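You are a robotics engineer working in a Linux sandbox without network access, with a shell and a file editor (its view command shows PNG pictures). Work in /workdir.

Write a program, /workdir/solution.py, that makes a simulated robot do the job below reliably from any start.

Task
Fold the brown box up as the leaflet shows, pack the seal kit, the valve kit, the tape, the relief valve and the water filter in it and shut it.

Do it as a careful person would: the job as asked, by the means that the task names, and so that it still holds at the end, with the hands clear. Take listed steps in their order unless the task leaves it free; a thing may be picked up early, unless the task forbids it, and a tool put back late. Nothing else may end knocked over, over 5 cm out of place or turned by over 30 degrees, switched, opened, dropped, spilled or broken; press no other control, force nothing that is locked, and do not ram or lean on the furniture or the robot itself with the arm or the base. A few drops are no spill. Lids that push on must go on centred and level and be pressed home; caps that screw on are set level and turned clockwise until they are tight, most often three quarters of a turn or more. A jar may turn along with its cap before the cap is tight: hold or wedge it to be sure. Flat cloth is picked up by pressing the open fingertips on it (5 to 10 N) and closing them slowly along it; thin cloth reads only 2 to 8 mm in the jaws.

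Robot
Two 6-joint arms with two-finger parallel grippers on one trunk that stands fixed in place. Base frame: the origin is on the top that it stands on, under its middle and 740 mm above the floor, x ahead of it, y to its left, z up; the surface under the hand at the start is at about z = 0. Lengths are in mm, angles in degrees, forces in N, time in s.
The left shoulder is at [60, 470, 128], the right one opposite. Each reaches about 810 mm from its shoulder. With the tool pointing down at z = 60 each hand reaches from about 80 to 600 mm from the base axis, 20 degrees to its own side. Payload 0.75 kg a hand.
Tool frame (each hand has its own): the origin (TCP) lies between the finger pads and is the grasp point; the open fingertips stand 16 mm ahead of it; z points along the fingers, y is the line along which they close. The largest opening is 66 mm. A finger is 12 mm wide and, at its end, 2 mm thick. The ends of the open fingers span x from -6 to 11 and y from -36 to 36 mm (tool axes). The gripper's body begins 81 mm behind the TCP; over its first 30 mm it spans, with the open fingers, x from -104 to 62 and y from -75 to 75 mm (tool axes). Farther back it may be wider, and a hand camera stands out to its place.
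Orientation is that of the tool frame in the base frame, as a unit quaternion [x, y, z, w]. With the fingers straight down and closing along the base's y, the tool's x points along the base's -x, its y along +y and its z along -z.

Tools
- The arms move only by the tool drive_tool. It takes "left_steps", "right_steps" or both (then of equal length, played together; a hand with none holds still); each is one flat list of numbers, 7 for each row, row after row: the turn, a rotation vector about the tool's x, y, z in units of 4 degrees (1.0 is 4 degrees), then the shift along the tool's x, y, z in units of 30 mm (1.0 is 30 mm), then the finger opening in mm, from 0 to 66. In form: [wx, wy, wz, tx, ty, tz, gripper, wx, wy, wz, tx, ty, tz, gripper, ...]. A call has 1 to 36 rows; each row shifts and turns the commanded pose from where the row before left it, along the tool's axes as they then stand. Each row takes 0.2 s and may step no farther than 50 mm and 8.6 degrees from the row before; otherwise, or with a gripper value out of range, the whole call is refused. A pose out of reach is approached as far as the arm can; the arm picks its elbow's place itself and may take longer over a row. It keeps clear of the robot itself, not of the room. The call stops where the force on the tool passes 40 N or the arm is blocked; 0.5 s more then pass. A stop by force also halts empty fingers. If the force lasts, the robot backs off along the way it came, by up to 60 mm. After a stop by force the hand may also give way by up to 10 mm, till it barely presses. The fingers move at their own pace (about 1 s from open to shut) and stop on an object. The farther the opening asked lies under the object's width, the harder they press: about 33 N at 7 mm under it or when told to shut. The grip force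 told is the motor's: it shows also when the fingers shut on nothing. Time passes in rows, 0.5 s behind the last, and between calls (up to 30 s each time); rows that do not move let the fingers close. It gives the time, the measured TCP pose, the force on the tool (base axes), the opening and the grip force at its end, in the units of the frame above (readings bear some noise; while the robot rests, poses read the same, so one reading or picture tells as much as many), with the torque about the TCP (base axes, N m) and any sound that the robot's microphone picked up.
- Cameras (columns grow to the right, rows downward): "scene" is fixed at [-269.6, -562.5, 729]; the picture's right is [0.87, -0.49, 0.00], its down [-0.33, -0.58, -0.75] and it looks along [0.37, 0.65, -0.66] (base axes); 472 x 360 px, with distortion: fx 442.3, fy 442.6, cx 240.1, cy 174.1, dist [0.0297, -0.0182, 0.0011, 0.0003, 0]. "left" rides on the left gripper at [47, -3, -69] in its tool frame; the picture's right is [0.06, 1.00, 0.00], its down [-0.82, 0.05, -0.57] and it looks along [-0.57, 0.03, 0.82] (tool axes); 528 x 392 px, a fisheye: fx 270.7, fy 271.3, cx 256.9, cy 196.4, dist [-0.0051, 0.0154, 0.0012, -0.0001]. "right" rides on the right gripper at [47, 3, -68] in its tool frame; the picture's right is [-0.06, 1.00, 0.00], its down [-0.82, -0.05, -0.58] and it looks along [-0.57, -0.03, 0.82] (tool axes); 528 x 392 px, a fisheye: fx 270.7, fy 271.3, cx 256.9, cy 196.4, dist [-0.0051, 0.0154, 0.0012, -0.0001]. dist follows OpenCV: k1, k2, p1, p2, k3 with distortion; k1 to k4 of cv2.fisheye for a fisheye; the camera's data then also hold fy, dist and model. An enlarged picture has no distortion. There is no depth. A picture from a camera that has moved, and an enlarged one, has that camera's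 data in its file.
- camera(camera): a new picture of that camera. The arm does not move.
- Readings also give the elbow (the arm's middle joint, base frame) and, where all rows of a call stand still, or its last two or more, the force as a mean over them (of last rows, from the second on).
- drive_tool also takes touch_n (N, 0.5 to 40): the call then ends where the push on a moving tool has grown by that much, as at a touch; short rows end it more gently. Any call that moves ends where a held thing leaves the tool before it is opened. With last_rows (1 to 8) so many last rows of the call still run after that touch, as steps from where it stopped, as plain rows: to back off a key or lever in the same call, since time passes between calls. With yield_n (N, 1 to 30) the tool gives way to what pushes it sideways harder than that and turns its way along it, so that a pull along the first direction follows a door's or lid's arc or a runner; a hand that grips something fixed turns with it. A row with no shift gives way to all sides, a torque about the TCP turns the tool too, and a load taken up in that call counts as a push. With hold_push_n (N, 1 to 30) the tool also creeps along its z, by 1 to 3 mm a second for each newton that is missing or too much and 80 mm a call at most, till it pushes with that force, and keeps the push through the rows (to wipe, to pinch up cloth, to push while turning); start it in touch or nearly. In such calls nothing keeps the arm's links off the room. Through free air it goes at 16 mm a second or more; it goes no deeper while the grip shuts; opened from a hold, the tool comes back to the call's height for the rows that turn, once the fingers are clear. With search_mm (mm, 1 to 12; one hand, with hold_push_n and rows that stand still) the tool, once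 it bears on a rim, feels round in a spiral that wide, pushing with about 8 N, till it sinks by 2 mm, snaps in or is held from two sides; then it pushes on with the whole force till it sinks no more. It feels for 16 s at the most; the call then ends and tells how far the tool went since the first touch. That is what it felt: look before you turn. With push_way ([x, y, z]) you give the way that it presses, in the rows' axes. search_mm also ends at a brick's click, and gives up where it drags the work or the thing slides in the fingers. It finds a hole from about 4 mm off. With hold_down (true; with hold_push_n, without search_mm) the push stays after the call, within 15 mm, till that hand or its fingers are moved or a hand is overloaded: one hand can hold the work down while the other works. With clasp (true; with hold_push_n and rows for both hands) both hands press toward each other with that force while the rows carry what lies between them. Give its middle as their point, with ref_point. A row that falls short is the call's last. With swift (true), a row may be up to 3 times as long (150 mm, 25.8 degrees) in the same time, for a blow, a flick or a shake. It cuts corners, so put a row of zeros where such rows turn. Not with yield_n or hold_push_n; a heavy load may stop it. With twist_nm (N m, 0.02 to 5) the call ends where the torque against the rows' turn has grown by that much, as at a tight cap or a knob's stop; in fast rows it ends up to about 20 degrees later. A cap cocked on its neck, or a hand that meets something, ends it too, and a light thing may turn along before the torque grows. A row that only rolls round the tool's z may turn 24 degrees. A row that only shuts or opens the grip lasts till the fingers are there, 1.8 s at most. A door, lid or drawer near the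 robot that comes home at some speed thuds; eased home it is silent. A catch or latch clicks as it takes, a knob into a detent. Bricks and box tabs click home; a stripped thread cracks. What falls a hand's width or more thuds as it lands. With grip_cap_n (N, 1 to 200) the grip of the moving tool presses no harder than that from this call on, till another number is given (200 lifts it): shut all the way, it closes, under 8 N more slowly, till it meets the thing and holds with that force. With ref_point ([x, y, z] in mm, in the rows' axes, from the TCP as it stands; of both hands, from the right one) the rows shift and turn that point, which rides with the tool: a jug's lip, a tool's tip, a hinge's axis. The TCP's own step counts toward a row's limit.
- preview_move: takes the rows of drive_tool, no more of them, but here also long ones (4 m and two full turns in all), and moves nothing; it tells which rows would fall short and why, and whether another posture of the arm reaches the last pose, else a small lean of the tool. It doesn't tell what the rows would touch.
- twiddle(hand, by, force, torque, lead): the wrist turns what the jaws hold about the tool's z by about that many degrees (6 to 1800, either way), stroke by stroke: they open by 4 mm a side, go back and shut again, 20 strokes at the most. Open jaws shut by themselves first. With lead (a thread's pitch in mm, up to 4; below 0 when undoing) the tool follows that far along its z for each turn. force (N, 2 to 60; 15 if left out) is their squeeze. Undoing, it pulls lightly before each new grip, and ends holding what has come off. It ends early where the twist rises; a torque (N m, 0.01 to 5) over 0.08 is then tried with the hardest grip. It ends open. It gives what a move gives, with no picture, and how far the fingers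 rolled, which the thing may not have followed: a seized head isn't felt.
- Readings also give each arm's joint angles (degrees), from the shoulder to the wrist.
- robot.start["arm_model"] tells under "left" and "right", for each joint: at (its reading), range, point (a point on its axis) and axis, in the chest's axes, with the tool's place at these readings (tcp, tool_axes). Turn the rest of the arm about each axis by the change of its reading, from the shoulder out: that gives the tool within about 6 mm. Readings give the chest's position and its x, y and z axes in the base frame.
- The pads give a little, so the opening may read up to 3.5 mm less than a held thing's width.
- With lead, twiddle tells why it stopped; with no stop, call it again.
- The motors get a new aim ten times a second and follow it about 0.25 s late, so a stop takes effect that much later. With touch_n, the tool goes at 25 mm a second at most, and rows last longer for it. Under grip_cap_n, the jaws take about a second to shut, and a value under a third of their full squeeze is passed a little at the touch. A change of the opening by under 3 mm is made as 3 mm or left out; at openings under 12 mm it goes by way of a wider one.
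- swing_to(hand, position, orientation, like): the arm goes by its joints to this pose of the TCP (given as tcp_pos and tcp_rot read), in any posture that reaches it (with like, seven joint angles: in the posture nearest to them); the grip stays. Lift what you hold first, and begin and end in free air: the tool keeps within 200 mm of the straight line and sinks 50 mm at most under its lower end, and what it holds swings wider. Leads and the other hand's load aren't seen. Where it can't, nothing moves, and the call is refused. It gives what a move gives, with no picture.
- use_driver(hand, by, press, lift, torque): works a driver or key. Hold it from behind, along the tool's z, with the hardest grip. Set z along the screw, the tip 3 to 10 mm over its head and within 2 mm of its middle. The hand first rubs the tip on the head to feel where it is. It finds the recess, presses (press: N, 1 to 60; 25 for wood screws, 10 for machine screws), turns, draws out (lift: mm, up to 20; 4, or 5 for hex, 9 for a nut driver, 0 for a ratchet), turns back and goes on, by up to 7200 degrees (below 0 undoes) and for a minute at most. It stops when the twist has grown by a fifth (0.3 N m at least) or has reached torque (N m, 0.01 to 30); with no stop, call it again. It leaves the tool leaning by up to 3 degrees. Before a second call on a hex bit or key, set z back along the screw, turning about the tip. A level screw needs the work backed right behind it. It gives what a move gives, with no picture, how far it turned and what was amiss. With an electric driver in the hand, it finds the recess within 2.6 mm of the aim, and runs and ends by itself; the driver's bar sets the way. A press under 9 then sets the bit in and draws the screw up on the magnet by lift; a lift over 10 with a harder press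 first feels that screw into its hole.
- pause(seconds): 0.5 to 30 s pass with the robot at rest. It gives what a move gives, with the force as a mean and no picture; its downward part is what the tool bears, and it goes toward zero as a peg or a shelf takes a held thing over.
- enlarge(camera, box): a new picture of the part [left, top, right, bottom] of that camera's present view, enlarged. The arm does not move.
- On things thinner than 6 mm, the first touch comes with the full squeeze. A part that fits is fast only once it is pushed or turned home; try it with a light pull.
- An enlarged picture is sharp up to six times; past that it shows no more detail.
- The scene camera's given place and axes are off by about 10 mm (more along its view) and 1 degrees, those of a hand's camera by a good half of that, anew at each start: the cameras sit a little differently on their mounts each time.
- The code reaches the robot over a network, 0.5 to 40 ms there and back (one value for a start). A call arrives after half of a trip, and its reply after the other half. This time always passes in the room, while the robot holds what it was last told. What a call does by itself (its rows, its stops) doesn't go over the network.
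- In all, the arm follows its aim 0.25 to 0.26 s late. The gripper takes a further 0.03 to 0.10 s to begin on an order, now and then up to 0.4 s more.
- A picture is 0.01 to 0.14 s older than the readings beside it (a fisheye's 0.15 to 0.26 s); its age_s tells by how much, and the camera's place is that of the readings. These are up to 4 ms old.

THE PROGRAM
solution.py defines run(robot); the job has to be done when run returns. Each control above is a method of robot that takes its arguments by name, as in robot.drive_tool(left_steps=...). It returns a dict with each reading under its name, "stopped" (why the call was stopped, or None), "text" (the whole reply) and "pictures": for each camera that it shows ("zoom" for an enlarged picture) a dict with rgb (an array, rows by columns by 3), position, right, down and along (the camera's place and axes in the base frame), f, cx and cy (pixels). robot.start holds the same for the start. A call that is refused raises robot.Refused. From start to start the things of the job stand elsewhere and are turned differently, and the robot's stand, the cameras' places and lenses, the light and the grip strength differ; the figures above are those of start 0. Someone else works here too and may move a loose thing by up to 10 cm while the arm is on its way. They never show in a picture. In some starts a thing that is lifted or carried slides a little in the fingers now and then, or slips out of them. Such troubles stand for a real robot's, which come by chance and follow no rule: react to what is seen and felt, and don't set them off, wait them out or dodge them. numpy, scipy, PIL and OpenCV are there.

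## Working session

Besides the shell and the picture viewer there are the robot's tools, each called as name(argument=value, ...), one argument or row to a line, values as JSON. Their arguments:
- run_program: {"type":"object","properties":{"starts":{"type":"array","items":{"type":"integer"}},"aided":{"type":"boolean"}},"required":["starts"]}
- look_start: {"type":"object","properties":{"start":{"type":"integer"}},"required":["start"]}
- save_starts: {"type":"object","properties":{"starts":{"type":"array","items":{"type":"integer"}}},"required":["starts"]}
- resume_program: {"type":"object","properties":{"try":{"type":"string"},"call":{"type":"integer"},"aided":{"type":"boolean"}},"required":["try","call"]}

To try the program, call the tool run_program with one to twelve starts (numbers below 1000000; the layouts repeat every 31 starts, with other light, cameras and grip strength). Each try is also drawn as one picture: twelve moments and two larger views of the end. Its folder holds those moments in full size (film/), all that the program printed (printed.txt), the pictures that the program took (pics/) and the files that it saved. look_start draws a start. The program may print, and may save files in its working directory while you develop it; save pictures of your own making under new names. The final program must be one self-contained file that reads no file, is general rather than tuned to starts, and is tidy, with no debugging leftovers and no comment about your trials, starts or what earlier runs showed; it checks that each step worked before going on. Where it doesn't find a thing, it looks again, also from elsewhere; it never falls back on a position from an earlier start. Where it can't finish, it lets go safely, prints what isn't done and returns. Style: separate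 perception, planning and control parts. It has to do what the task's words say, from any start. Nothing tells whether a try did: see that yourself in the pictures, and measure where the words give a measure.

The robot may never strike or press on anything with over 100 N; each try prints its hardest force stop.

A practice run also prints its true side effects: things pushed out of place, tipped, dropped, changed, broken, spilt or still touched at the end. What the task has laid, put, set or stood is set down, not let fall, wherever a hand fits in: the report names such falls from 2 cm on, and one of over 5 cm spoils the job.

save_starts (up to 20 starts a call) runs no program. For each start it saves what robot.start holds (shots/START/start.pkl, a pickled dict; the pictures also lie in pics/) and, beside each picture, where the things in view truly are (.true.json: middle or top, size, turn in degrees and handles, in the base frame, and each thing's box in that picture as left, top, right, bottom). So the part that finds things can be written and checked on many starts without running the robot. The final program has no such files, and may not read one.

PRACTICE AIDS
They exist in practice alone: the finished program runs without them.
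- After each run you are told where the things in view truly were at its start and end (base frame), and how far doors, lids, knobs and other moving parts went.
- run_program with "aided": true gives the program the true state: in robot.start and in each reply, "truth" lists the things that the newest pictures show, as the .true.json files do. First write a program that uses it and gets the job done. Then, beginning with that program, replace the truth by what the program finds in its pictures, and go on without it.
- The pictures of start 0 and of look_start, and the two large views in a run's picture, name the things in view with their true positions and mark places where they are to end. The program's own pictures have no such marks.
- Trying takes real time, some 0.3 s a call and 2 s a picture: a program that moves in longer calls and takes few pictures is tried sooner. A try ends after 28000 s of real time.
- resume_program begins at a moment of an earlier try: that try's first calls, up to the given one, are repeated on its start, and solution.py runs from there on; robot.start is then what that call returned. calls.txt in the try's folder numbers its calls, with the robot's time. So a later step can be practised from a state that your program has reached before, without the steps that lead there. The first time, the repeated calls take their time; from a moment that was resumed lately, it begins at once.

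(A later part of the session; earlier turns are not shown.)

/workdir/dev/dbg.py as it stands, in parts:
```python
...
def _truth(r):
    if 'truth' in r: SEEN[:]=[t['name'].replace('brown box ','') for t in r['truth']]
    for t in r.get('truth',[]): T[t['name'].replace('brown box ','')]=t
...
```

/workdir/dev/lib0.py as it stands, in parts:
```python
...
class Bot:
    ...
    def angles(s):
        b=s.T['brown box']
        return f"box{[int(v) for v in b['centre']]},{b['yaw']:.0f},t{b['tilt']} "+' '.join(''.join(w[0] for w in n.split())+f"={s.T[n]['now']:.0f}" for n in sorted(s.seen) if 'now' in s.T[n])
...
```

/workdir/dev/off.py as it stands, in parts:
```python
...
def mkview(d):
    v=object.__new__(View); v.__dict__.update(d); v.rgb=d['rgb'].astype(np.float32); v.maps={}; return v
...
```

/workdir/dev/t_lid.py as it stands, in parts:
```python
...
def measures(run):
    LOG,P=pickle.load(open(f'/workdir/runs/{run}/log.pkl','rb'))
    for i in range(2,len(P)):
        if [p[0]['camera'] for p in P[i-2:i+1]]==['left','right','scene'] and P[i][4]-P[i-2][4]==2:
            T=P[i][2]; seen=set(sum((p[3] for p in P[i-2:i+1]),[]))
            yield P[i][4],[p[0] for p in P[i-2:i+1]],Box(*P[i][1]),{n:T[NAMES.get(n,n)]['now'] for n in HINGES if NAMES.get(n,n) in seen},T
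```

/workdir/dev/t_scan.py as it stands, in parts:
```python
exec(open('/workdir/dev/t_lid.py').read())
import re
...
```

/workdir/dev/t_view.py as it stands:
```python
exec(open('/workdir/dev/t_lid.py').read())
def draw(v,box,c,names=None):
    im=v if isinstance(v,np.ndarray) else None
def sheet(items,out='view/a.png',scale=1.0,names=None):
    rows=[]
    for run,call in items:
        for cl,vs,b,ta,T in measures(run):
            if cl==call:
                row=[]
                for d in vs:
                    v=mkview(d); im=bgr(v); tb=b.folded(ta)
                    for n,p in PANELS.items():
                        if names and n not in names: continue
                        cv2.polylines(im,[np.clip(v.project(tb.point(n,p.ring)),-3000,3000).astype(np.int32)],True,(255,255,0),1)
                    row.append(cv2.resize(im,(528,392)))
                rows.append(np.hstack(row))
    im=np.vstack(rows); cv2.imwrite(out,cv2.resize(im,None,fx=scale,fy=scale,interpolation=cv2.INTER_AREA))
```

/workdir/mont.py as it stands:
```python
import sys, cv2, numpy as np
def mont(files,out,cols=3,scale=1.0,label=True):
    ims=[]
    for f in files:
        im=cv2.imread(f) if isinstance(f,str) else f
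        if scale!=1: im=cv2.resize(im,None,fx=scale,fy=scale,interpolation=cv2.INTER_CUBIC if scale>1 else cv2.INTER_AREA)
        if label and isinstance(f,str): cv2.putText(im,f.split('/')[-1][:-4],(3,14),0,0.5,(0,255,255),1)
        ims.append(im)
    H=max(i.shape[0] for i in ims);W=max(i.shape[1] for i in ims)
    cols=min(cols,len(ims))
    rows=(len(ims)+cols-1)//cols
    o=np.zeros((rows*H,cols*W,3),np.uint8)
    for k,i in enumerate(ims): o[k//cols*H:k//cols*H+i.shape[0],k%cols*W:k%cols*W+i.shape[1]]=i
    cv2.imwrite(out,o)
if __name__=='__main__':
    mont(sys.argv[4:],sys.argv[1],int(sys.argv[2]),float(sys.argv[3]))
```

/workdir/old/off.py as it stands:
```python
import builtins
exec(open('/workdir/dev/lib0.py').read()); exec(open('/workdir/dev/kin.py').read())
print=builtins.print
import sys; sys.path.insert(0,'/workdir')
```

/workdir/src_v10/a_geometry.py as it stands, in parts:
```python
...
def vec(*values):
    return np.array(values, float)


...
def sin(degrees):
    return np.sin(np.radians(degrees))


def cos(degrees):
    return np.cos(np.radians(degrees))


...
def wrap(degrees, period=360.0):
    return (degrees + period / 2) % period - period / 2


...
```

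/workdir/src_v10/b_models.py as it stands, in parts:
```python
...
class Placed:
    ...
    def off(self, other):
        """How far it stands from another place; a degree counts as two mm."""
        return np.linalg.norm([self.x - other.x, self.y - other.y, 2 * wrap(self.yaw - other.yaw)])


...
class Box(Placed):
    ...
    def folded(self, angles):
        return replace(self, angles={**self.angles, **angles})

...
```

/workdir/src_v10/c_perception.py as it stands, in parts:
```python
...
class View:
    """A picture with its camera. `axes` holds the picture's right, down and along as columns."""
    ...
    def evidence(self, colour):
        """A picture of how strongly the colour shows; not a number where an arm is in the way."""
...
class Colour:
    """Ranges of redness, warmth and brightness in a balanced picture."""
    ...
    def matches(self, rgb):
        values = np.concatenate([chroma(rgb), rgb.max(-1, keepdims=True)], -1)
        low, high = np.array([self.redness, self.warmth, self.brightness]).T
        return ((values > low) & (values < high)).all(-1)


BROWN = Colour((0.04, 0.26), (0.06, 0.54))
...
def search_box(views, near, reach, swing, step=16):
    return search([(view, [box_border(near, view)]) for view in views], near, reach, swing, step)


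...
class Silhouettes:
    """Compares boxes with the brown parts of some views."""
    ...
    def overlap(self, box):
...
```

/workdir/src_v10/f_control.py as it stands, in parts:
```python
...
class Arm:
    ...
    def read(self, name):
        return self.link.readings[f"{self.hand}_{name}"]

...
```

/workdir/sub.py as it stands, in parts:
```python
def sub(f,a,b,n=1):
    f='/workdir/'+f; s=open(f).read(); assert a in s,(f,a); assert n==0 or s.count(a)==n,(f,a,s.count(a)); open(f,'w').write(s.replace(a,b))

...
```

```bash
cd /workdir && sed -n '7,155p;187,218p;351,391p' src/c_perception.py; cat dev/t_lid.py
```

```text
class View:
    """A picture with its camera. `axes` holds the picture's right, down and along as columns."""

    def __init__(self, camera, picture, gains=1.0):
        self.camera = camera
        self.rgb = cv2.GaussianBlur(np.asarray(picture["rgb"], np.float32), (0, 0), 0.7) * gains
        self.position = np.array(picture["position"], float)
        self.axes = np.array([picture["right"], picture["down"], picture["along"]], float).T
        self.told = self.position, self.axes
        self.focal = vec(picture["f"], picture.get("fy", picture["f"]))
        self.centre = vec(picture["cx"], picture["cy"])
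        self.fisheye = picture.get("model") == "fisheye"
        self.distortion = picture.get("dist", np.zeros(5))
        self.joints = None                          # of the arm that carries the camera, as read
        self.hands = np.empty((0, 3)), np.empty(0)  # balls that may hide things
        self.maps = {}

    def project(self, points, place=None):
        position, axes = place or (self.position, self.axes)
        seen = (points - position) @ axes
        k = self.distortion
        if self.fisheye:
            radius = np.hypot(seen[..., :1], seen[..., 1:2]) + 1e-9
            angle = np.arctan2(radius, seen[..., 2:])
            flat = seen[..., :2] / radius * angle * np.polyval([k[3], k[2], k[1], k[0], 1], angle ** 2)
        else:
            flat = np.clip(seen[..., :2] / np.maximum(seen[..., 2:], 1.0), -1.1, 1.1)
            r2 = (flat ** 2).sum(-1, keepdims=True)
            skew = vec(k[3], k[2])
            flat = flat * (np.polyval([k[4], k[1], k[0], 1], r2) + 2 * (flat @ skew)[..., None]) + r2 * skew
        return flat * self.focal + self.centre

    def covers(self, pixels, margin=0):
        height, width = self.rgb.shape[:2]
        return ((pixels >= margin) & (pixels <= vec(width, height) - 1 - margin)).all(-1)

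    def colours(self, pixels):
        """Colours at a two-dimensional array of pixels."""
        return cv2.remap(self.rgb, pixels.astype(np.float32), None, cv2.INTER_LINEAR)

    def evidence(self, colour):
        """A picture of how strongly the colour shows; not a number where an arm is in the way."""
        if colour not in self.maps:
            strength = 0.7 * np.abs(np.log((self.rgb.max(-1) + 6) / (100 if colour == BLACK else 25)))
            shown = (colour.matches(self.rgb) * strength).astype(np.float32)
            for centre, radius in zip(*self.hands):
                depth = (centre - self.position) @ self.axes[:, 2]
                if depth > radius + 12:
                    cv2.circle(shown, np.round(self.project(centre)).astype(int).tolist(),
                               int(self.focal[0] * (radius + 3) / depth), np.nan, -1)
            self.maps[colour] = shown
        return self.maps[colour]

    def behind_hands(self, points, margin=2.0):
        centres, radii = self.hands
        centres = centres - self.position
        apart = np.linalg.norm(centres, axis=1) > radii + 12
        centres, radii = centres[apart], radii[apart]
        rays = points - self.position
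        along = unit(rays) @ centres.T
        aside = (centres ** 2).sum(1) - along ** 2
        nearer = (along > 0) & (along < np.linalg.norm(rays, axis=-1, keepdims=True) + radii)
        return (nearer & (aside < (radii + margin) ** 2)).any(-1)


def chroma(rgb):
    """Redness and warmth: the logarithms of red over green and of green over blue."""
    logs = np.log(np.maximum(rgb, 0) + 6)
    return logs[..., :2] - logs[..., 1:]


@dataclass(frozen=True)
class Colour:
    """Ranges of redness, warmth and brightness in a balanced picture."""
    redness: tuple
    warmth: tuple
    brightness: tuple = (42, np.inf)

    def matches(self, rgb):
        values = np.concatenate([chroma(rgb), rgb.max(-1, keepdims=True)], -1)
        low, high = np.array([self.redness, self.warmth, self.brightness]).T
        return ((values > low) & (values < high)).all(-1)


BROWN = Colour((0.04, 0.26), (0.06, 0.54))
PALE = Colour((-0.1, 0.08), (-0.1, 0.17), (70, np.inf))
PAPER = Colour((-0.1, 0.5), (-0.1, 0.8))
BLUE = Colour((-2.0, -0.13), (-2.0, -0.1), (30, np.inf))
YELLOW = Colour((0.0, 0.45), (0.55, 4.0))
BLACK = Colour((-0.17, 0.2), (-0.25, 0.25), (-1, 94))
TABLE = vec(80, 105, 82)
CARD_CHROMA = vec(0.155, 0.3)


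def colour_gains(views):
    """Factors that take a camera's cast and brightness out, judged by the green table top."""
    rgb = np.concatenate([view.rgb[::4, ::4].reshape(-1, 3) for view in views])
    rgb = rgb[(rgb[:, 1] > 0.35 * np.percentile(rgb[:, 1], 95)) & (chroma(rgb)[:, 1] > 0)]
    redness = chroma(rgb)[:, 0]
    return (TABLE / np.median(rgb[redness < np.percentile(redness, 2) + 0.1], 0)).astype(np.float32)


def card_gains(view, edges):
    """Factors that take the rest of the cast out, judged by the card inside these edges."""
    _, pixels, normal = edges
    redness, warmth = np.median(chroma(view.colours((pixels - 4 * normal)[None])[0]), 0) - CARD_CHROMA
    return np.exp([-redness, 0, warmth]).astype(np.float32)


class Border:
    """Points round a plain-coloured part of a thing, in the thing's frame, and the directions out of it."""

    def __init__(self, colour, outlines, spacing, hole=False):
        points, out = [], []
        for corners in map(np.array, outlines):
            ends = np.roll(corners, -1, 0)
            normal = np.cross(corners, ends).sum(0) * (-1 if hole else 1)
            for start, end in zip(corners, ends):
                count = 1 + int(np.linalg.norm(end - start) / spacing)
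                points += [start + (k + 0.5) / count * (end - start) for k in range(count)]
                out += [unit(np.cross(end - start, normal))] * count
        self.colour, self.points, self.out = colour, np.array(points), np.array(out)

    def contrast(self, view, places, margin):
        """For each row of x, y and yaw and each point: 1 where the colour ends there, -1 where it begins."""
        own = np.r_[self.points - margin * self.out, self.points + margin * self.out]
        spots = own @ turn(Z, -places[:, 2]) + (places * vec(1, 1, 0))[:, None]
        values = cv2.remap(view.evidence(self.colour), view.project(spots).astype(np.float32), None,
                           cv2.INTER_LINEAR, borderValue=np.nan)
        return np.nan_to_num(np.tanh(4 * np.subtract(*np.hsplit(values, 2))))


def rectangle(length, width, z, middle=0.0):
    return [(middle + x * length / 2, y * width / 2, z) for x, y in ((-1, -1), (1, -1), (1, 1), (-1, 1))]


def circle(radius, z):
    return [(radius * cos(angle), radius * sin(angle), z) for angle in range(0, 360, 15)]


def box_border(box, view):
    """The box's silhouette as that view has it."""
    border = Border(BROWN, [box.local(box.point(name, panel.ring)) for name, panel in PANELS.items()], 31)
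    rays = (border.points + 7 * border.out) @ box.axes.T + box.at(0, 0, 0) - view.position
    free = ~behind_card(view, box, view.position + 3 * rays, -1)
    border.points, border.out = border.points[free], border.out[free]
    return border


def search(sights, near, reach, swing, step):
    """Where a thing stands within `reach` and `swing` of `near`, and the share of its border that is seen.

    `sights` are pairs of a view and the thing's borders. The grid begins at `step` and is refined.
    """
    size = max(np.linalg.norm(border.points[:, :2], axis=1).max() for border in sights[0][1])

    def best_round(middle, reach, swing, step):
        twist = min(20.0, np.degrees(1.2 * step / size))
        shifts, twists = (by * np.arange(-np.ceil(most / by), np.ceil(most / by) + 1)
                          for most, by in ((reach, step), (swing, twist)))
        found = []
        for yaw in twists:
            places = middle + np.array(list(itertools.product(shifts, shifts, [yaw])))
            shares = np.mean([np.hstack([border.contrast(view, places, 0.8 * step + 0.6) for border in borders]).mean(1)
                              for view, borders in sights], 0)
            found.append((shares.max(), *places[shares.argmax()]))
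        return sorted(found, reverse=True)

    found = best_round(vec(near.x, near.y, near.yaw), reach, swing, step)[:6]
    while step > 1.1:
        found = [best_round(vec(*place), step, min(swing, np.degrees(step / size)), step / 2)[0]
                 for _, *place in found]
        step /= 2
    share, *place = max(found)
    return replace(near, x=place[0], y=place[1], yaw=place[2]), share


def search_box(views, near, reach, swing, step=16):
    return search([(view, [box_border(near, view)]) for view in views], near, reach, swing, step)


class Silhouettes:
    """Compares boxes with the brown parts of some views."""

    SHRINK = 3

    def __init__(self, views):
        self.views, self.weights = views, []
        for view in views:
            signs = np.nan_to_num(2 * np.sign(view.evidence(BROWN)) - 1)
            self.weights.append(signs[::self.SHRINK, ::self.SHRINK] / ((signs > 0).sum() / self.SHRINK ** 2 + 2000))

    def overlap(self, box):
        rings = [box.point(name, panel.ring) for name, panel in PANELS.items()]
        total = 0.0
        for view, weights in zip(self.views, self.weights):
            pixels = np.clip(view.project(np.vstack(rings)) / self.SHRINK, -999, 999)
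            covered = np.zeros(weights.shape, np.uint8)
            for ring in np.split((16 * pixels).astype(np.int32), np.cumsum([len(ring) for ring in rings[:-1]])):
                cv2.fillPoly(covered, [ring], 1, shift=4)
            total += (weights * covered).sum()
        return total

    def scan(self, box, ranges):
        """The box with that combination of the creases' angles which suits best."""
        def fitness(angles):
            change = sum(abs(angle - box.angles[name]) for name, angle in angles.items())
            return self.overlap(box.folded(angles)) - change / 1e4

        candidates = (dict(zip(ranges, angles)) for angles in itertools.product(*ranges.values()))
        return box.folded(max(candidates, key=fitness))

    def scan_lid(self, box):
        """The box with back wall, lid and flap as the views show them, however they stand."""
        box = self.scan(box, {"back": range(0, 91, 10), "lid": range(0, 101, 10)})
        for step in (4, 4, 2):
            box = self.scan(box, {"flap": range(0, 121, 2 * step)})
            box = self.scan(box, {name: np.clip(box.angles[name] + step * np.arange(-3, 4), 0, most)
                                  for name, most in (("back", 92), ("lid", 110))})
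        return box


exec(open('/workdir/dev/off.py').read())
NAMES={'front':'front wall','rim':'wall top','inner':'inner wall','back':'back wall','flap':'lid flap','left wing':'left lid wing','right wing':'right lid wing'}
def measures(run):
    LOG,P=pickle.load(open(f'/workdir/runs/{run}/log.pkl','rb'))
    for i in range(2,len(P)):
        if [p[0]['camera'] for p in P[i-2:i+1]]==['left','right','scene'] and P[i][4]-P[i-2][4]==2:
            T=P[i][2]; seen=set(sum((p[3] for p in P[i-2:i+1]),[]))
            yield P[i][4],[p[0] for p in P[i-2:i+1]],Box(*P[i][1]),{n:T[NAMES.get(n,n)]['now'] for n in HINGES if NAMES.get(n,n) in seen},T
```

```bash
cd /workdir && python3 -c "
exec(open('dev/t_view.py').read())
sheet([('074_start456',494),('074_start456',517),('074_start456',722)],scale=0.8)
" 2>&1 | tail -3
```

```text
(no output)
```

View /workdir/view/a.png

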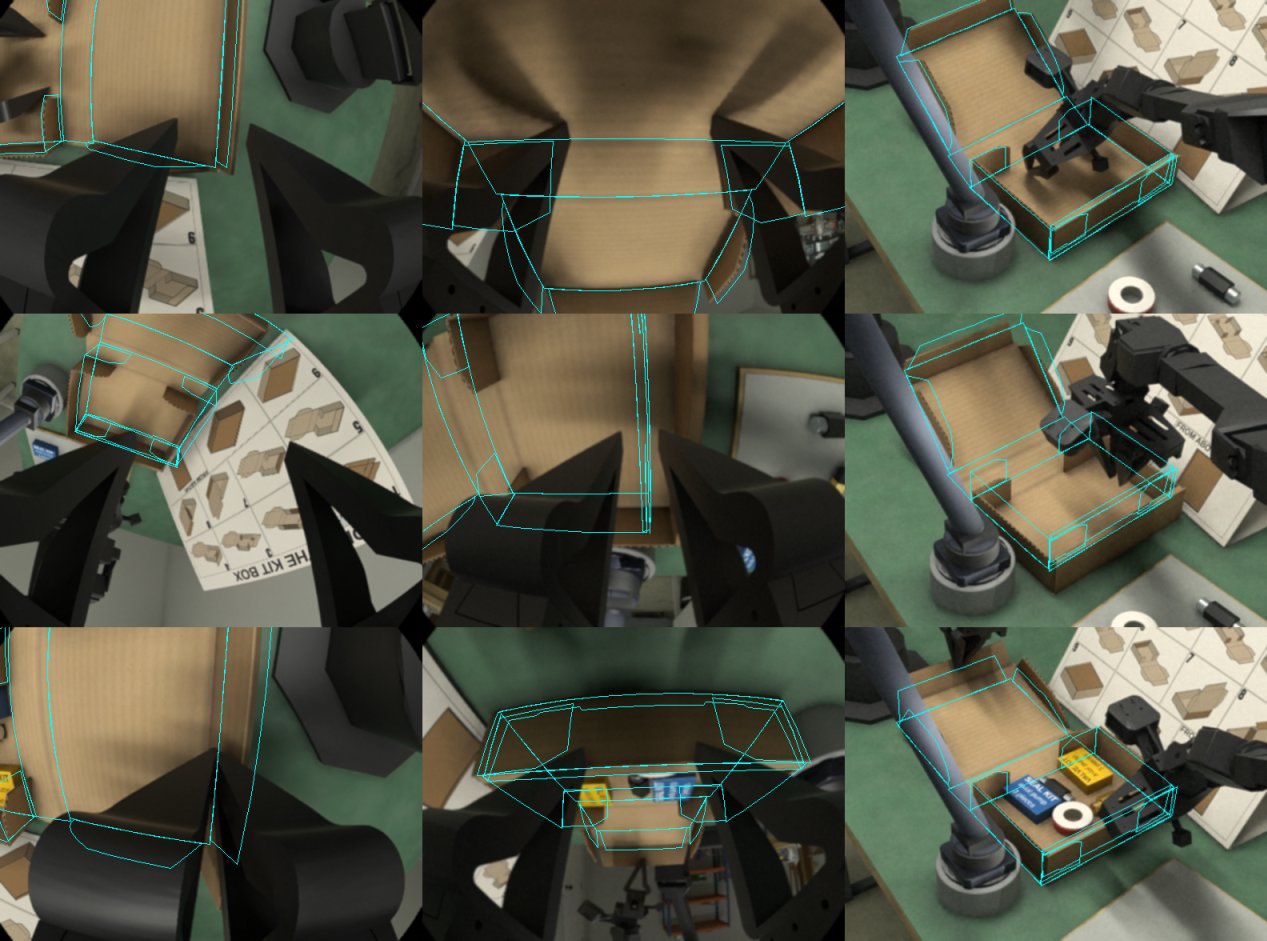

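```bash
cd /workdir && cat dev/off.py | head -30; cat > /tmp/t21.py <<'E'
exec(open('/workdir/dev/t_lid.py').read())
rows=[]
for cl,vs,b,ta,T in measures('074_start456'):
    if cl in (494,507,517,556,722,731,761):
        views=[mkview(d) for d in vs]; tb=replace(b.folded(ta),x=T['brown box']['centre'][0],y=T['brown box']['centre'][1],yaw=T['brown box']['yaw'])
        f,s=search_box(views,b,110,35); S=Silhouettes(views)
        print(cl,[round(b.angles[n]) for n in('back','lid','flap')],'found',vec(f.x-tb.x,f.y-tb.y,f.yaw-tb.yaw),end=' ')
        for nm,x in(('F',f),('P',b),('T',tb)):
            print(nm,np.round([search_box([v],x,2,1,2)[1] for v in views],2).tolist(),round(search_box(views,x,2,1,2)[1],2),round(S.overlap(x),2),end=' | ')
        print()
        if cl in(494,517,722): rows.append(np.hstack([cv2.resize(np.clip(np.nan_to_num(v.evidence(BROWN),nan=-.3)*150+60,0,255).astype(np.uint8),(400,300)) for v in views]))
cv2.imwrite('view/a.png',np.vstack(rows))
E
python3 /tmp/t21.py | sed 's/\(\.[0-9][0-9]\)[0-9]*/\1/g'
```

```text
import sys,glob,pickle,json,time
sys.path.insert(0,'/workdir')
from mont import mont
for _f in sorted(glob.glob('/workdir/src/*.py')): exec(compile(open(_f).read(),_f,'exec'))
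np.set_printoptions(precision=1,suppress=True,linewidth=200)
def shot(n):
    st=pickle.load(open(f'/workdir/shots/{n}/start.pkl','rb')); T={}
    for f in glob.glob(f'/workdir/shots/{n}/pics/*.true.json'):
        d=json.load(open(f))
        for t in (d if isinstance(d,list) else d['things']): T[t['name']]=t
    return st,T
def bgr(v,s=1): return cv2.resize(np.clip(v.rgb[...,::-1],0,255).astype(np.uint8),None,fx=s,fy=s,interpolation=cv2.INTER_CUBIC)
def dots(im,px,c=(0,0,255),s=1,r=1):
    for u in np.reshape(px,(-1,2)):
        if np.abs(u).max()<3000: cv2.circle(im,(int(round((u[0]+.5)*s-.5)),int(round((u[1]+.5)*s-.5))),r,c,-1)
    return im
import os
SH=sorted(int(n) for n in os.listdir('/workdir/shots'))
def layouts():
    L={}
    for n in SH:
        _,T=shot(n)
        for k,t in T.items(): L.setdefault(n%31,{}).setdefault(k,[]).append((n,t))
    return L
def mkview(d):
    v=object.__new__(View); v.__dict__.update(d); v.rgb=d['rgb'].astype(np.float32); v.maps={}; return v
def data54(n):
    D=pickle.load(open(f'/workdir/runs/054_start{n}/views.pkl','rb'))
    return {k:([mkview(x) for x in v] if k=='cal' else mkview(v) if isinstance(v,dict) and 'rgb' in v else v) for k,v in D.items()}
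494 [28, 14, 62] found [17.  36.9  0.7] F [0.00, 0.03, 0.37] 0.13 1.75 | P [0.05, 0.03, 0.20] 0.07 1.86 | T [0.03, 0.05, 0.20] 0.08 1.92 | 
507 [10, 42, 68] found [33.6 12.9  9.4] F [0.09, 0.05, 0.28] 0.12 1.53 | P [0.07, 0.05, 0.28] 0.1 1.45 | T [0.18, 0.10, 0.20] 0.12 1.55 | 
517 [10, 42, 68] found [35.7 22.3 10.1] F [0.07, 0.03, 0.28] 0.11 1.54 | P [0.07, 0.05, 0.25] 0.1 1.48 | T [0.15, 0.12, 0.20] 0.11 1.55 | 
556 [10, 42, 68] found [30.6 18.3 10.2] F [0.11, 0.02, 0.34] 0.12 1.56 | P [0.10, 0.05, 0.27] 0.11 1.5 | T [0.15, 0.10, 0.18] 0.11 1.56 | 
722 [-1, 43, 68] found [23.8 39.7  1.5] F [0.02, 0.10, 0.31] 0.12 1.12 | P [0.01, 0.10, 0.11] 0.06 0.85 | T [0.07, 0.09, 0.14] 0.07 1.16 | 
731 [-1, 43, 68] found [14.3  5.  -0.7] F [0.03, 0.21, 0.27] 0.13 1.04 | P [0.05, 0.11, 0.25] 0.1 0.97 | T [0.07, 0.14, 0.20] 0.11 1.24 | 
761 [-2, 15, 88] found [ 2.7 -1.1 -1.6] F [0.20, 0.11, 0.23] 0.13 0.92 | P [0.11, 0.02, 0.17] 0.08 0.66 | T [0.21, 0.14, 0.21] 0.16 0.94 | 
```

View /workdir/view/a.png

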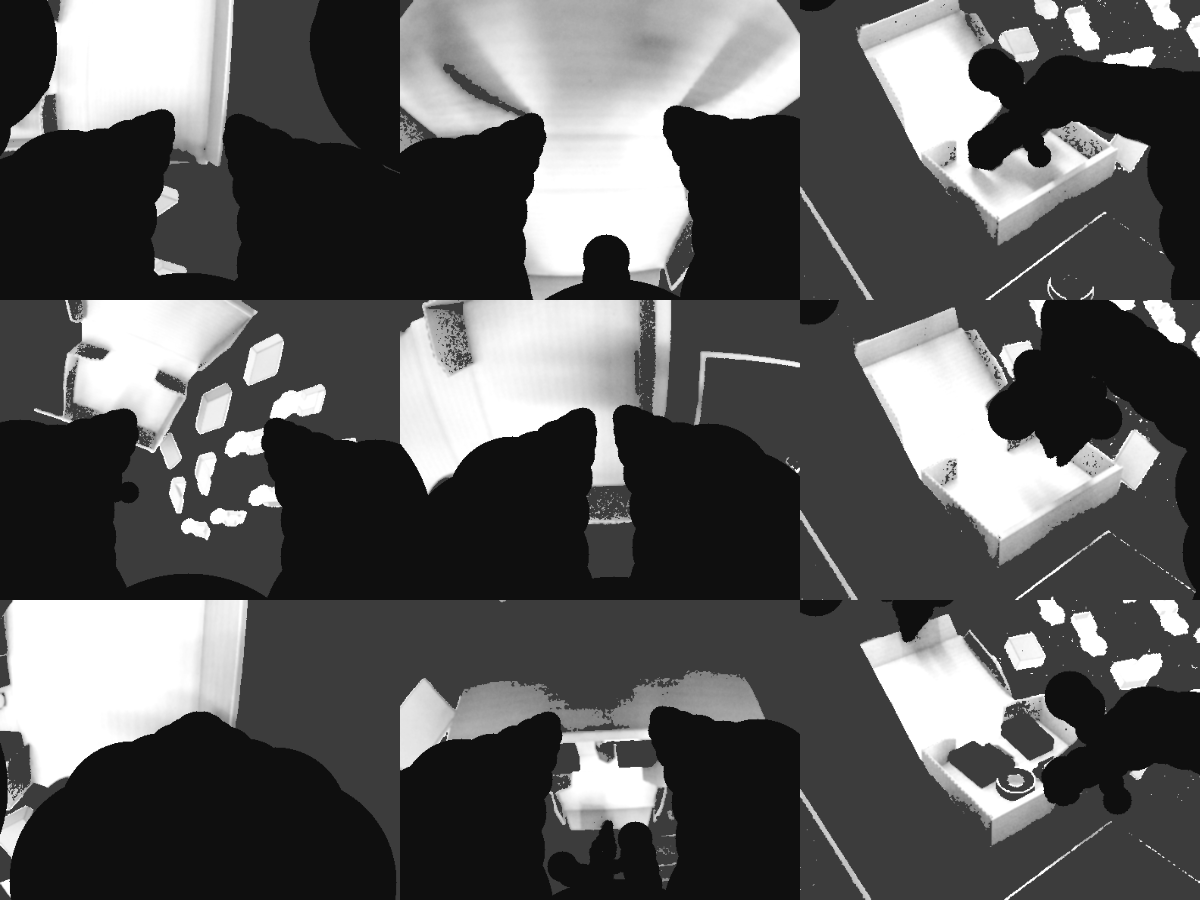

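```bash
cd /workdir && cat > dev/t_reloc.py <<'E'
import sys
CAP=float(sys.argv[1]); OUT=sys.argv[2]
exec(open('/workdir/dev/t_lid.py').read())
cv2.setNumThreads(1)
_ev=View.evidence
def ev(self,colour):
    if colour not in self.maps and colour==BROWN: self.maps[colour]=np.minimum(_ev(self,colour),np.float32(CAP))
    return _ev(self,colour)
View.evidence=ev
R=np.random.default_rng(1); res=[]; t0=time.time()
for run in sorted(glob.glob('/workdir/runs/07[34]_*')):
    run=run.split('/')[-1]
    if run in('073_start437','073_start439','073_start443','073_start461'): continue
    for cl,vs,b,ta,T in measures(run):
        u=R.random(); a=R.uniform(0,360); d=R.uniform(25,100); w=R.uniform(-12,12)
        late=b.angles['inner']>90; t=T['brown box']; tb=replace(b,x=t['centre'][0],y=t['centre'][1],yaw=b.yaw+wrap(t['yaw']-b.yaw))
        if b.off(tb)>12 or (u>(0.3 if late else 0.1) and not(run[-3:]=='456' and cl>480)): continue
        views=[mkview(x) for x in vs]; S=Silhouettes(views)
        m=replace(b,x=b.x+d*cos(a),y=b.y+d*sin(a),yaw=b.yaw+w); row=[run,cl,late]
        for p in(b,m):
            f,s=search_box(views,p,110,35); row.append((f.off(tb),s,search_box(views,p,2,1,2)[1],S.overlap(f),S.overlap(p)))
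        res.append(row)
pickle.dump(res,open(OUT,'wb')); print(len(res),time.time()-t0)
E
export OMP_NUM_THREADS=1 OPENBLAS_NUM_THREADS=1; python3 dev/t_reloc.py 9 /tmp/r9.pkl & python3 dev/t_reloc.py 0.45 /tmp/r45.pkl; wait
cat > /tmp/t22.py <<'E'
import pickle,sys,numpy as np
np.set_printoptions(precision=2,suppress=True,linewidth=200)
for f in sys.argv[1:]:
    r=pickle.load(open(f,'rb')); A=np.array([x[3] for x in r]); B=np.array([x[4] for x in r]); late=np.array([x[2] for x in r])
    print(f,'n',len(r),'best is wrong: still',(A[:,0]>13).sum(),'moved',(B[:,0]>13).sum(),'of which early',(B[~late,0]>13).sum())
    for name,rule in(('old',lambda M:M[:,1]>np.maximum(.1,1.4*M[:,2]+.03)),('old+area',lambda M:(M[:,1]>np.maximum(.1,1.4*M[:,2]+.03))&(M[:,3]>M[:,4])),('lo+area',lambda M:(M[:,1]>np.maximum(.05,1.3*M[:,2]+.02))&(M[:,3]>M[:,4]+.03))):
        print('  ',name,'false',(rule(A)&(A[:,0]>13)).sum(),'found',(rule(B)&(B[:,0]<13)).sum(),'wrongly',(rule(B)&(B[:,0]>13)).sum(),'missed',(~rule(B)).sum())
    k=np.argsort(-(A[:,1]/(1.4*A[:,2]+.03))*(A[:,0]>13))[:5]
    for i in k: print('     ',r[i][0][-3:],r[i][1],A[i])
E
python3 /tmp/t22.py /tmp/r9.pkl /tmp/r45.pkl
```

```text
226 169.02430391311646
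226 169.8756387233734
/tmp/r9.pkl n 226 best is wrong: still 18 moved 18 of which early 1
   old false 5 found 205 wrongly 13 missed 8
   old+area false 4 found 205 wrongly 13 missed 8
   lo+area false 6 found 208 wrongly 16 missed 2
      420 351 [86.27  0.11  0.05  1.03  0.82]
      456 722 [46.36  0.12  0.06  1.12  0.85]
      454 316 [15.66  0.13  0.06  1.38  1.34]
      448 333 [23.97  0.08  0.04  1.18  1.09]
      456 494 [40.63  0.13  0.07  1.75  1.86]
/tmp/r45.pkl n 226 best is wrong: still 14 moved 17 of which early 1
   old false 0 found 197 wrongly 4 missed 25
   old+area false 0 found 197 wrongly 4 missed 25
   lo+area false 2 found 209 wrongly 14 missed 3
      448 333 [55.87  0.08  0.03  1.    1.09]
      443 330 [26.9   0.1   0.05  1.12  0.98]
      454 316 [13.31  0.1   0.05  1.35  1.34]
      420 351 [77.56  0.08  0.04  0.86  0.82]
      433 455 [29.63  0.1   0.06  1.87  1.85]
```

```bash
cd /workdir && cat > /tmp/p5.py <<'E'
exec(open('sub.py').read())
P='src/c_perception.py'
sub(P,'''            shown = (colour.matches(self.rgb) * strength).astype(np.float32)
''','''            shown = (colour.matches(self.rgb) * np.minimum(strength, colour.full)).astype(np.float32)
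''')
sub(P,'''    brightness: tuple = (42, np.inf)
''','''    brightness: tuple = (42, np.inf)
    full: float = np.inf        # the strength from which on light and shade count alike
''')
sub(P,'''BROWN = Colour((0.04, 0.26), (0.06, 0.54))''','''BROWN = Colour((0.04, 0.26), (0.06, 0.54), full=0.45)''')
E
python3 /tmp/p5.py; grep -n BROWN src/*.py | cut -c1-150; python3 /tmp/t21.py | sed 's/\(\.[0-9][0-9]\)[0-9]*/\1/g'; python3 - <<'E'
import pickle,numpy as np
np.set_printoptions(precision=2,suppress=True,linewidth=200)
r=pickle.load(open('/tmp/r45.pkl','rb'))
for x in r:
    if x[3][0]>13: print(x[0][-3:],x[1],np.array(x[3]))
A=np.array([x[3] for x in r]); print(np.percentile(A[:,1],[0,5,25,50,100]))
E
```

```text
src/c_perception.py:92:BROWN = Colour((0.04, 0.26), (0.06, 0.54), full=0.45)
src/c_perception.py:150:    border = Border(BROWN, [box.local(box.point(name, panel.ring)) for name, panel in PANELS.items()], 31)
src/c_perception.py:286:        ends = BROWN.matches(rgb[:, :-12]) & (darker | (redness[:, :-12] - redness[:, 12:] > 0.13))
src/c_perception.py:360:            signs = np.nan_to_num(2 * np.sign(view.evidence(BROWN)) - 1)
494 [28, 14, 62] found [10.   1.9  0.5] F [0.00, 0.02, 0.28] 0.1 1.89 | P [0.02, 0.03, 0.18] 0.06 1.86 | T [0.03, 0.03, 0.18] 0.07 1.92 | 
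507 [10, 42, 68] found [-3.4  0.9  0.4] F [0.14, 0.14, 0.15] 0.09 1.55 | P [0.05, 0.02, 0.10] 0.04 1.45 | T [0.18, 0.11, 0.18] 0.12 1.55 | 
517 [10, 42, 68] found [-4.3 -1.7 -1.1] F [0.12, 0.10, 0.15] 0.08 1.52 | P [0.05, 0.02, 0.10] 0.04 1.48 | T [0.15, 0.10, 0.17] 0.1 1.55 | 
556 [10, 42, 68] found [25.6 16.3  7.9] F [0.07, 0.03, 0.25] 0.09 1.57 | P [0.07, 0.02, 0.12] 0.07 1.5 | T [0.14, 0.09, 0.17] 0.09 1.56 | 
722 [-1, 43, 68] found [13.8  3.7  0.4] F [0.0, 0.10, 0.20] 0.08 0.89 | P [0.0, 0.09, 0.11] 0.05 0.85 | T [0.07, 0.07, 0.12] 0.07 1.16 | 
731 [-1, 43, 68] found [14.3  5.  -0.4] F [0.02, 0.18, 0.23] 0.1 1.04 | P [0.01, 0.05, 0.10] 0.04 0.97 | T [0.07, 0.11, 0.20] 0.1 1.24 | 
761 [-2, 15, 88] found [ 1.7  0.9 -0.5] F [0.15, 0.10, 0.20] 0.13 0.94 | P [0.09, 0.00, 0.15] 0.06 0.66 | T [0.20, 0.12, 0.20] 0.14 0.94 | 
420 351 [77.56  0.08  0.04  0.86  0.82]
433 455 [29.63  0.1   0.06  1.87  1.85]
448 333 [55.87  0.08  0.03  1.    1.09]
454 316 [13.31  0.1   0.05  1.35  1.34]
328 351 [18.02  0.11  0.08  1.34  1.31]
439 337 [59.98  0.08  0.05  1.19  1.21]
439 369 [17.92  0.09  0.11  1.57  1.64]
443 257 [42.    0.1   0.06  1.73  1.59]
443 330 [26.9   0.1   0.05  1.12  0.98]
456 674 [19.44  0.11  0.11  0.85  0.95]
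456 681 [42.36  0.08  0.07  0.21  0.67]
456 722 [14.34  0.08  0.05  0.89  0.85]
458 335 [25.85  0.06  0.06  1.22  1.1 ]
463 333 [16.85  0.1   0.09  1.58  1.6 ]
[0.06 0.09 0.14 0.18 0.4 ]
```

```bash
cd /workdir && cat > /tmp/t23.py <<'E'
import pickle,glob,re,sys,numpy as np
f=lambda v:' '.join(f'{x:3.0f}' for x in v)
for run in sorted(glob.glob(f'/workdir/runs/{sys.argv[1]}_*')):
    LOG,P=pickle.load(open(f'{run}/log.pkl','rb'))
    calls=[int(l.split()[0]) for l in open(f'{run}/calls.txt') if 'drive_tool' in l]
    for l in open(f'{run}/out.txt'):
        if l.startswith('bears'):
            n=int(l.split()[1][1:]); h={'r':'right','l':'left'}[l.split()[2]]; i=calls.index(n)
            print(run[-3:],n,' | '.join(f"{f(LOG[k][h][3][::2])}:{f(LOG[k][h][6])} ={np.linalg.norm(LOG[k][h][6]):.0f}" for k in (i-1,i,i+2,i+3)))
E
python3 /tmp/t23.py 074; sed -n 4,52p runs/074_start456/out.txt | grep -v "^meas" | cut -c1-130
```

```text
328 66   2 -30: -2  -2  18 =19 |   2 -42: -2  12  26 =29 |  12 -42:-10   3  25 =27 |  11 -42:-11  18  30 =36
328 133   0 -30: -2  -6  18 =19 |   0 -41: -0   2  24 =24 | -12 -41:  9  -8  25 =28 | -11 -41: 12  14  26 =32
436 56   0 -30:  0   0  17 =17 |   0 -42:  2 -16  26 =31 |  13 -42:-11  -1  25 =27 |  11 -42: -9 -17  27 =33
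436 123   0 -30:  4 -14  18 =23 |   0 -42:  6 -21  24 =32 | -12 -42:  8   6  22 =23 | -11 -42:  7   8  22 =25
437 37   0 -30:  0  13  19 =23 |   0 -39:  0  16  23 =28 |  12 -39:-11   2  24 =26 |   9 -39: -7  -1  23 =24
437 103   0 -30:  1   5  18 =19 |   0 -42:  2  11  23 =26 | -12 -42: 14  18  24 =33 | -11 -42: 12  10  23 =28
439 42   2 -30: -1   8  18 =20 |   3 -43: -1   8  24 =25 |  12 -43:-10   9  24 =28 |  11 -43:-10   9  25 =28
439 109   0 -30: -1  -4  17 =18 |   0 -40:  2   7  24 =25 | -12 -40: 12   4  23 =26 | -11 -40: 10   1  24 =27
440 46   0 -30:  0  10  17 =20 |   0 -42:  0  13  23 =26 |  12 -42:-10  14  25 =31 |  11 -42:-10  18  24 =31
440 113   0 -30: -2  -5  17 =18 |   0 -42: -2  -0  22 =22 | -12 -42: 11   6  22 =25 | -11 -42:  8  -7  22 =25
443 56   0 -30:  0   3  16 =16 |   0 -42:  0   4  23 =23 |  13 -42:-11   7  24 =27 |  11 -42:-11   9  24 =28
443 123   0 -30:  2   7  16 =18 |   0 -43:  7  23  25 =35 | -12 -43: 11  -2  25 =27 | -11 -43:  9  -1  24 =26
449 54   0 -30: -0   5  17 =18 |   0 -43:  1   5  24 =25 |  13 -43:-11   4  24 =27 |  10 -43: -8  10  27 =29
449 121   0 -30:  4  16  19 =25 |   0 -41: -4  -8  21 =23 | -12 -41: 13  14  25 =31 | -11 -41: 10   3  24 =26
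453 56   3 -30: -4  13  20 =24 |   3 -39: -1   6  23 =24 |  13 -39:-11   4  24 =27 |  10 -39: -9  12  25 =29
453 123   0 -30:  0  -3  17 =17 |   0 -43: -2  -6  22 =23 | -12 -43: 14  12  26 =31 | -11 -43: 11  -1  26 =29
456 55   0 -30:  1  -1  17 =17 |   0 -42:  0  12  23 =26 |   2 -42: -1  -4   2 =4 |   0   0: -1   7   2 =8
456 81   0 -30:  1  -1  15 =15 |   0 -44:  1  20  26 =32 |   2 -44: -1   1   2 =2 |   0   0: -0   8   2 =8
456 121   2 -30: -1   3  18 =18 |   3 -43: -2   5  23 =24 |  11 -43:-10   4  25 =27 |   9 -43: -8   7  23 =26
456 187   0 -30: -0   3  18 =18 |   0 -42:  4  18  25 =32 | -12 -42: 10  -1  23 =25 | -11 -42: 11   7  23 =27
458 42   0 -30:  2   9  18 =20 |   0 -42:  1   7  23 =24 |  12 -42:-11   3  24 =27 |  11 -42: -9   8  22 =25
458 109   0 -30:  3   9  19 =21 |   0 -40:  2   7  24 =25 | -12 -40:  1   5   1 =5 |   0   0:  2   9   2 =10
458 135   0 -30:  2   6  17 =18 |   0 -41: -1  -0  22 =22 | -12 -41: 12   5  24 =27 | -11 -41: 12   4  24 =27
461 41   2 -42: -1   8  20 =22 |   2 -42: -0   7  20 =21 |  10 -42: -8   6  22 =24 |  11 -42:-10  11  21 =25
461 109   0 -30:  1   1  16 =16 |   0 -44: -2  -3  23 =23 | -12 -44: 12   6  24 =27 | -11 -44: 16  22  27 =38
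463 52   0 -30:  1  12  18 =22 |   0 -42: -1  19  24 =31 |  13 -42:-12  14  23 =29 |  10 -42: -9   5  23 =25
463 118   0 -30: -1  -2  16 =16 |   0 -44:  0  -3  24 =24 | -12 -44: 10  -2  22 =24 | -11 -44: 14  13  26 =33
draw 16.8 [ 70.  164.3  -9.4]
drawn  #41 l (-30.9 49.4 5.0) e(-3.6 0.7 1.1) F(4 -2 5) g66 [73 166 -10] 
pair -2.0 13.6 14.2
bears  #55 r (-43.0 2.1 4.5) e(0.5 2.1 -0.3) F(-2 11 23) g65 [73 165 -9]
down   #60 l (167.8 0.6 0.5) e(1.0 0.6 0.5) F(1 0 11) g0 [73 164 -9] 
brace 0.55
brace 0.2
  ! ['stopped in row 4 (right hand): the force on the tool passed its limit at 40 N (the readings are from after the stop); the co
TROUBLE #61 stopped in row 4 (right hand): the force on the tool passed its limit at 40 N (the reading | play < work < lift_edge <
pair -0.9 17.8 17.0
bears  #81 r (-43.1 2.2 4.4) e(0.4 2.2 -0.3) F(-2 20 26) g66 [66 168 -10]
down   #86 l (167.7 0.1 0.5) e(0.9 0.1 0.5) F(-1 3 12) g0 [66 168 -10] rbe=1
brace 0.7
brace 0.2
  ! ['stopped in row 4 (right hand): the force on the tool passed its limit at 40 N (the readings are from after the stop); the co
TROUBLE #87 stopped in row 4 (right hand): the force on the tool passed its limit at 40 N (the reading | play < work < lift_edge <
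draw 16.8 [ 66.  172.7  -8.9]
drawn  #106 l (27.9 54.4 4.8) e(0.5 -2.2 1.0) F(-7 4 9) g66 [69 171 -9] rs=1 rbe=1 ls=1
pair -1.4 15.6 1.8
bears  #121 r (-27.4 0.8 5.8) e(1.1 0.8 0.1) F(-3 4 23) g66 [70 169 -9]
down   #126 l (166.5 -0.1 1.1) e(-0.4 -0.1 0.3) F(2 0 13) g0 [70 169 -9] rs=1 rbe=1 ls=1
brace 0.85
push   #127 l (159.0 -1.6 1.7) e(-0.7 -1.6 0.7) F(24 -7 -2) g0 [69 168 -9] rs=2 rbe=1 ls=1
brace 0.85
brace 0.77
brace 0.85
lift   #128 l (153.6 -1.6 23.4) e(-2.5 -1.6 2.1) F(19 -5 0) g0 [69 168 -9] rs=26 rbe=1 ls=1
down   #134 l (167.9 1.4 6.1) e(0.2 1.4 0.8) F(-2 5 14) g0 [69 167 -9] rs=7 rbe=1 ls=1
push   #135 l (159.4 -1.0 7.3) e(-0.2 -1.0 1.1) F(20 -4 0) g0 [69 167 -9] rs=9 rbe=1 ls=1
lift   #136 l (142.5 -0.9 39.7) e(-2.0 -0.9 0.2) F(11 -6 1) g0 [69 167 -9] rs=49 rbe=1 ls=1
pair 2.4 7.1 8.4
pair -63.8 -84.0 16.0
over   #150 l (75.7 13.3 25.7) e(4.5 -1.7 6.9) F(9 1 25) g0 [69 168 -9] rs=145 rbe=-19 rfe=-19 ls=1
held   #156 l (71.5 13.9 19.1) e(0.2 -1.1 0.3) F(4 -2 8) g0 [69 168 -9] rs=157 rbe=-65 rfe=-65 ls=1
```

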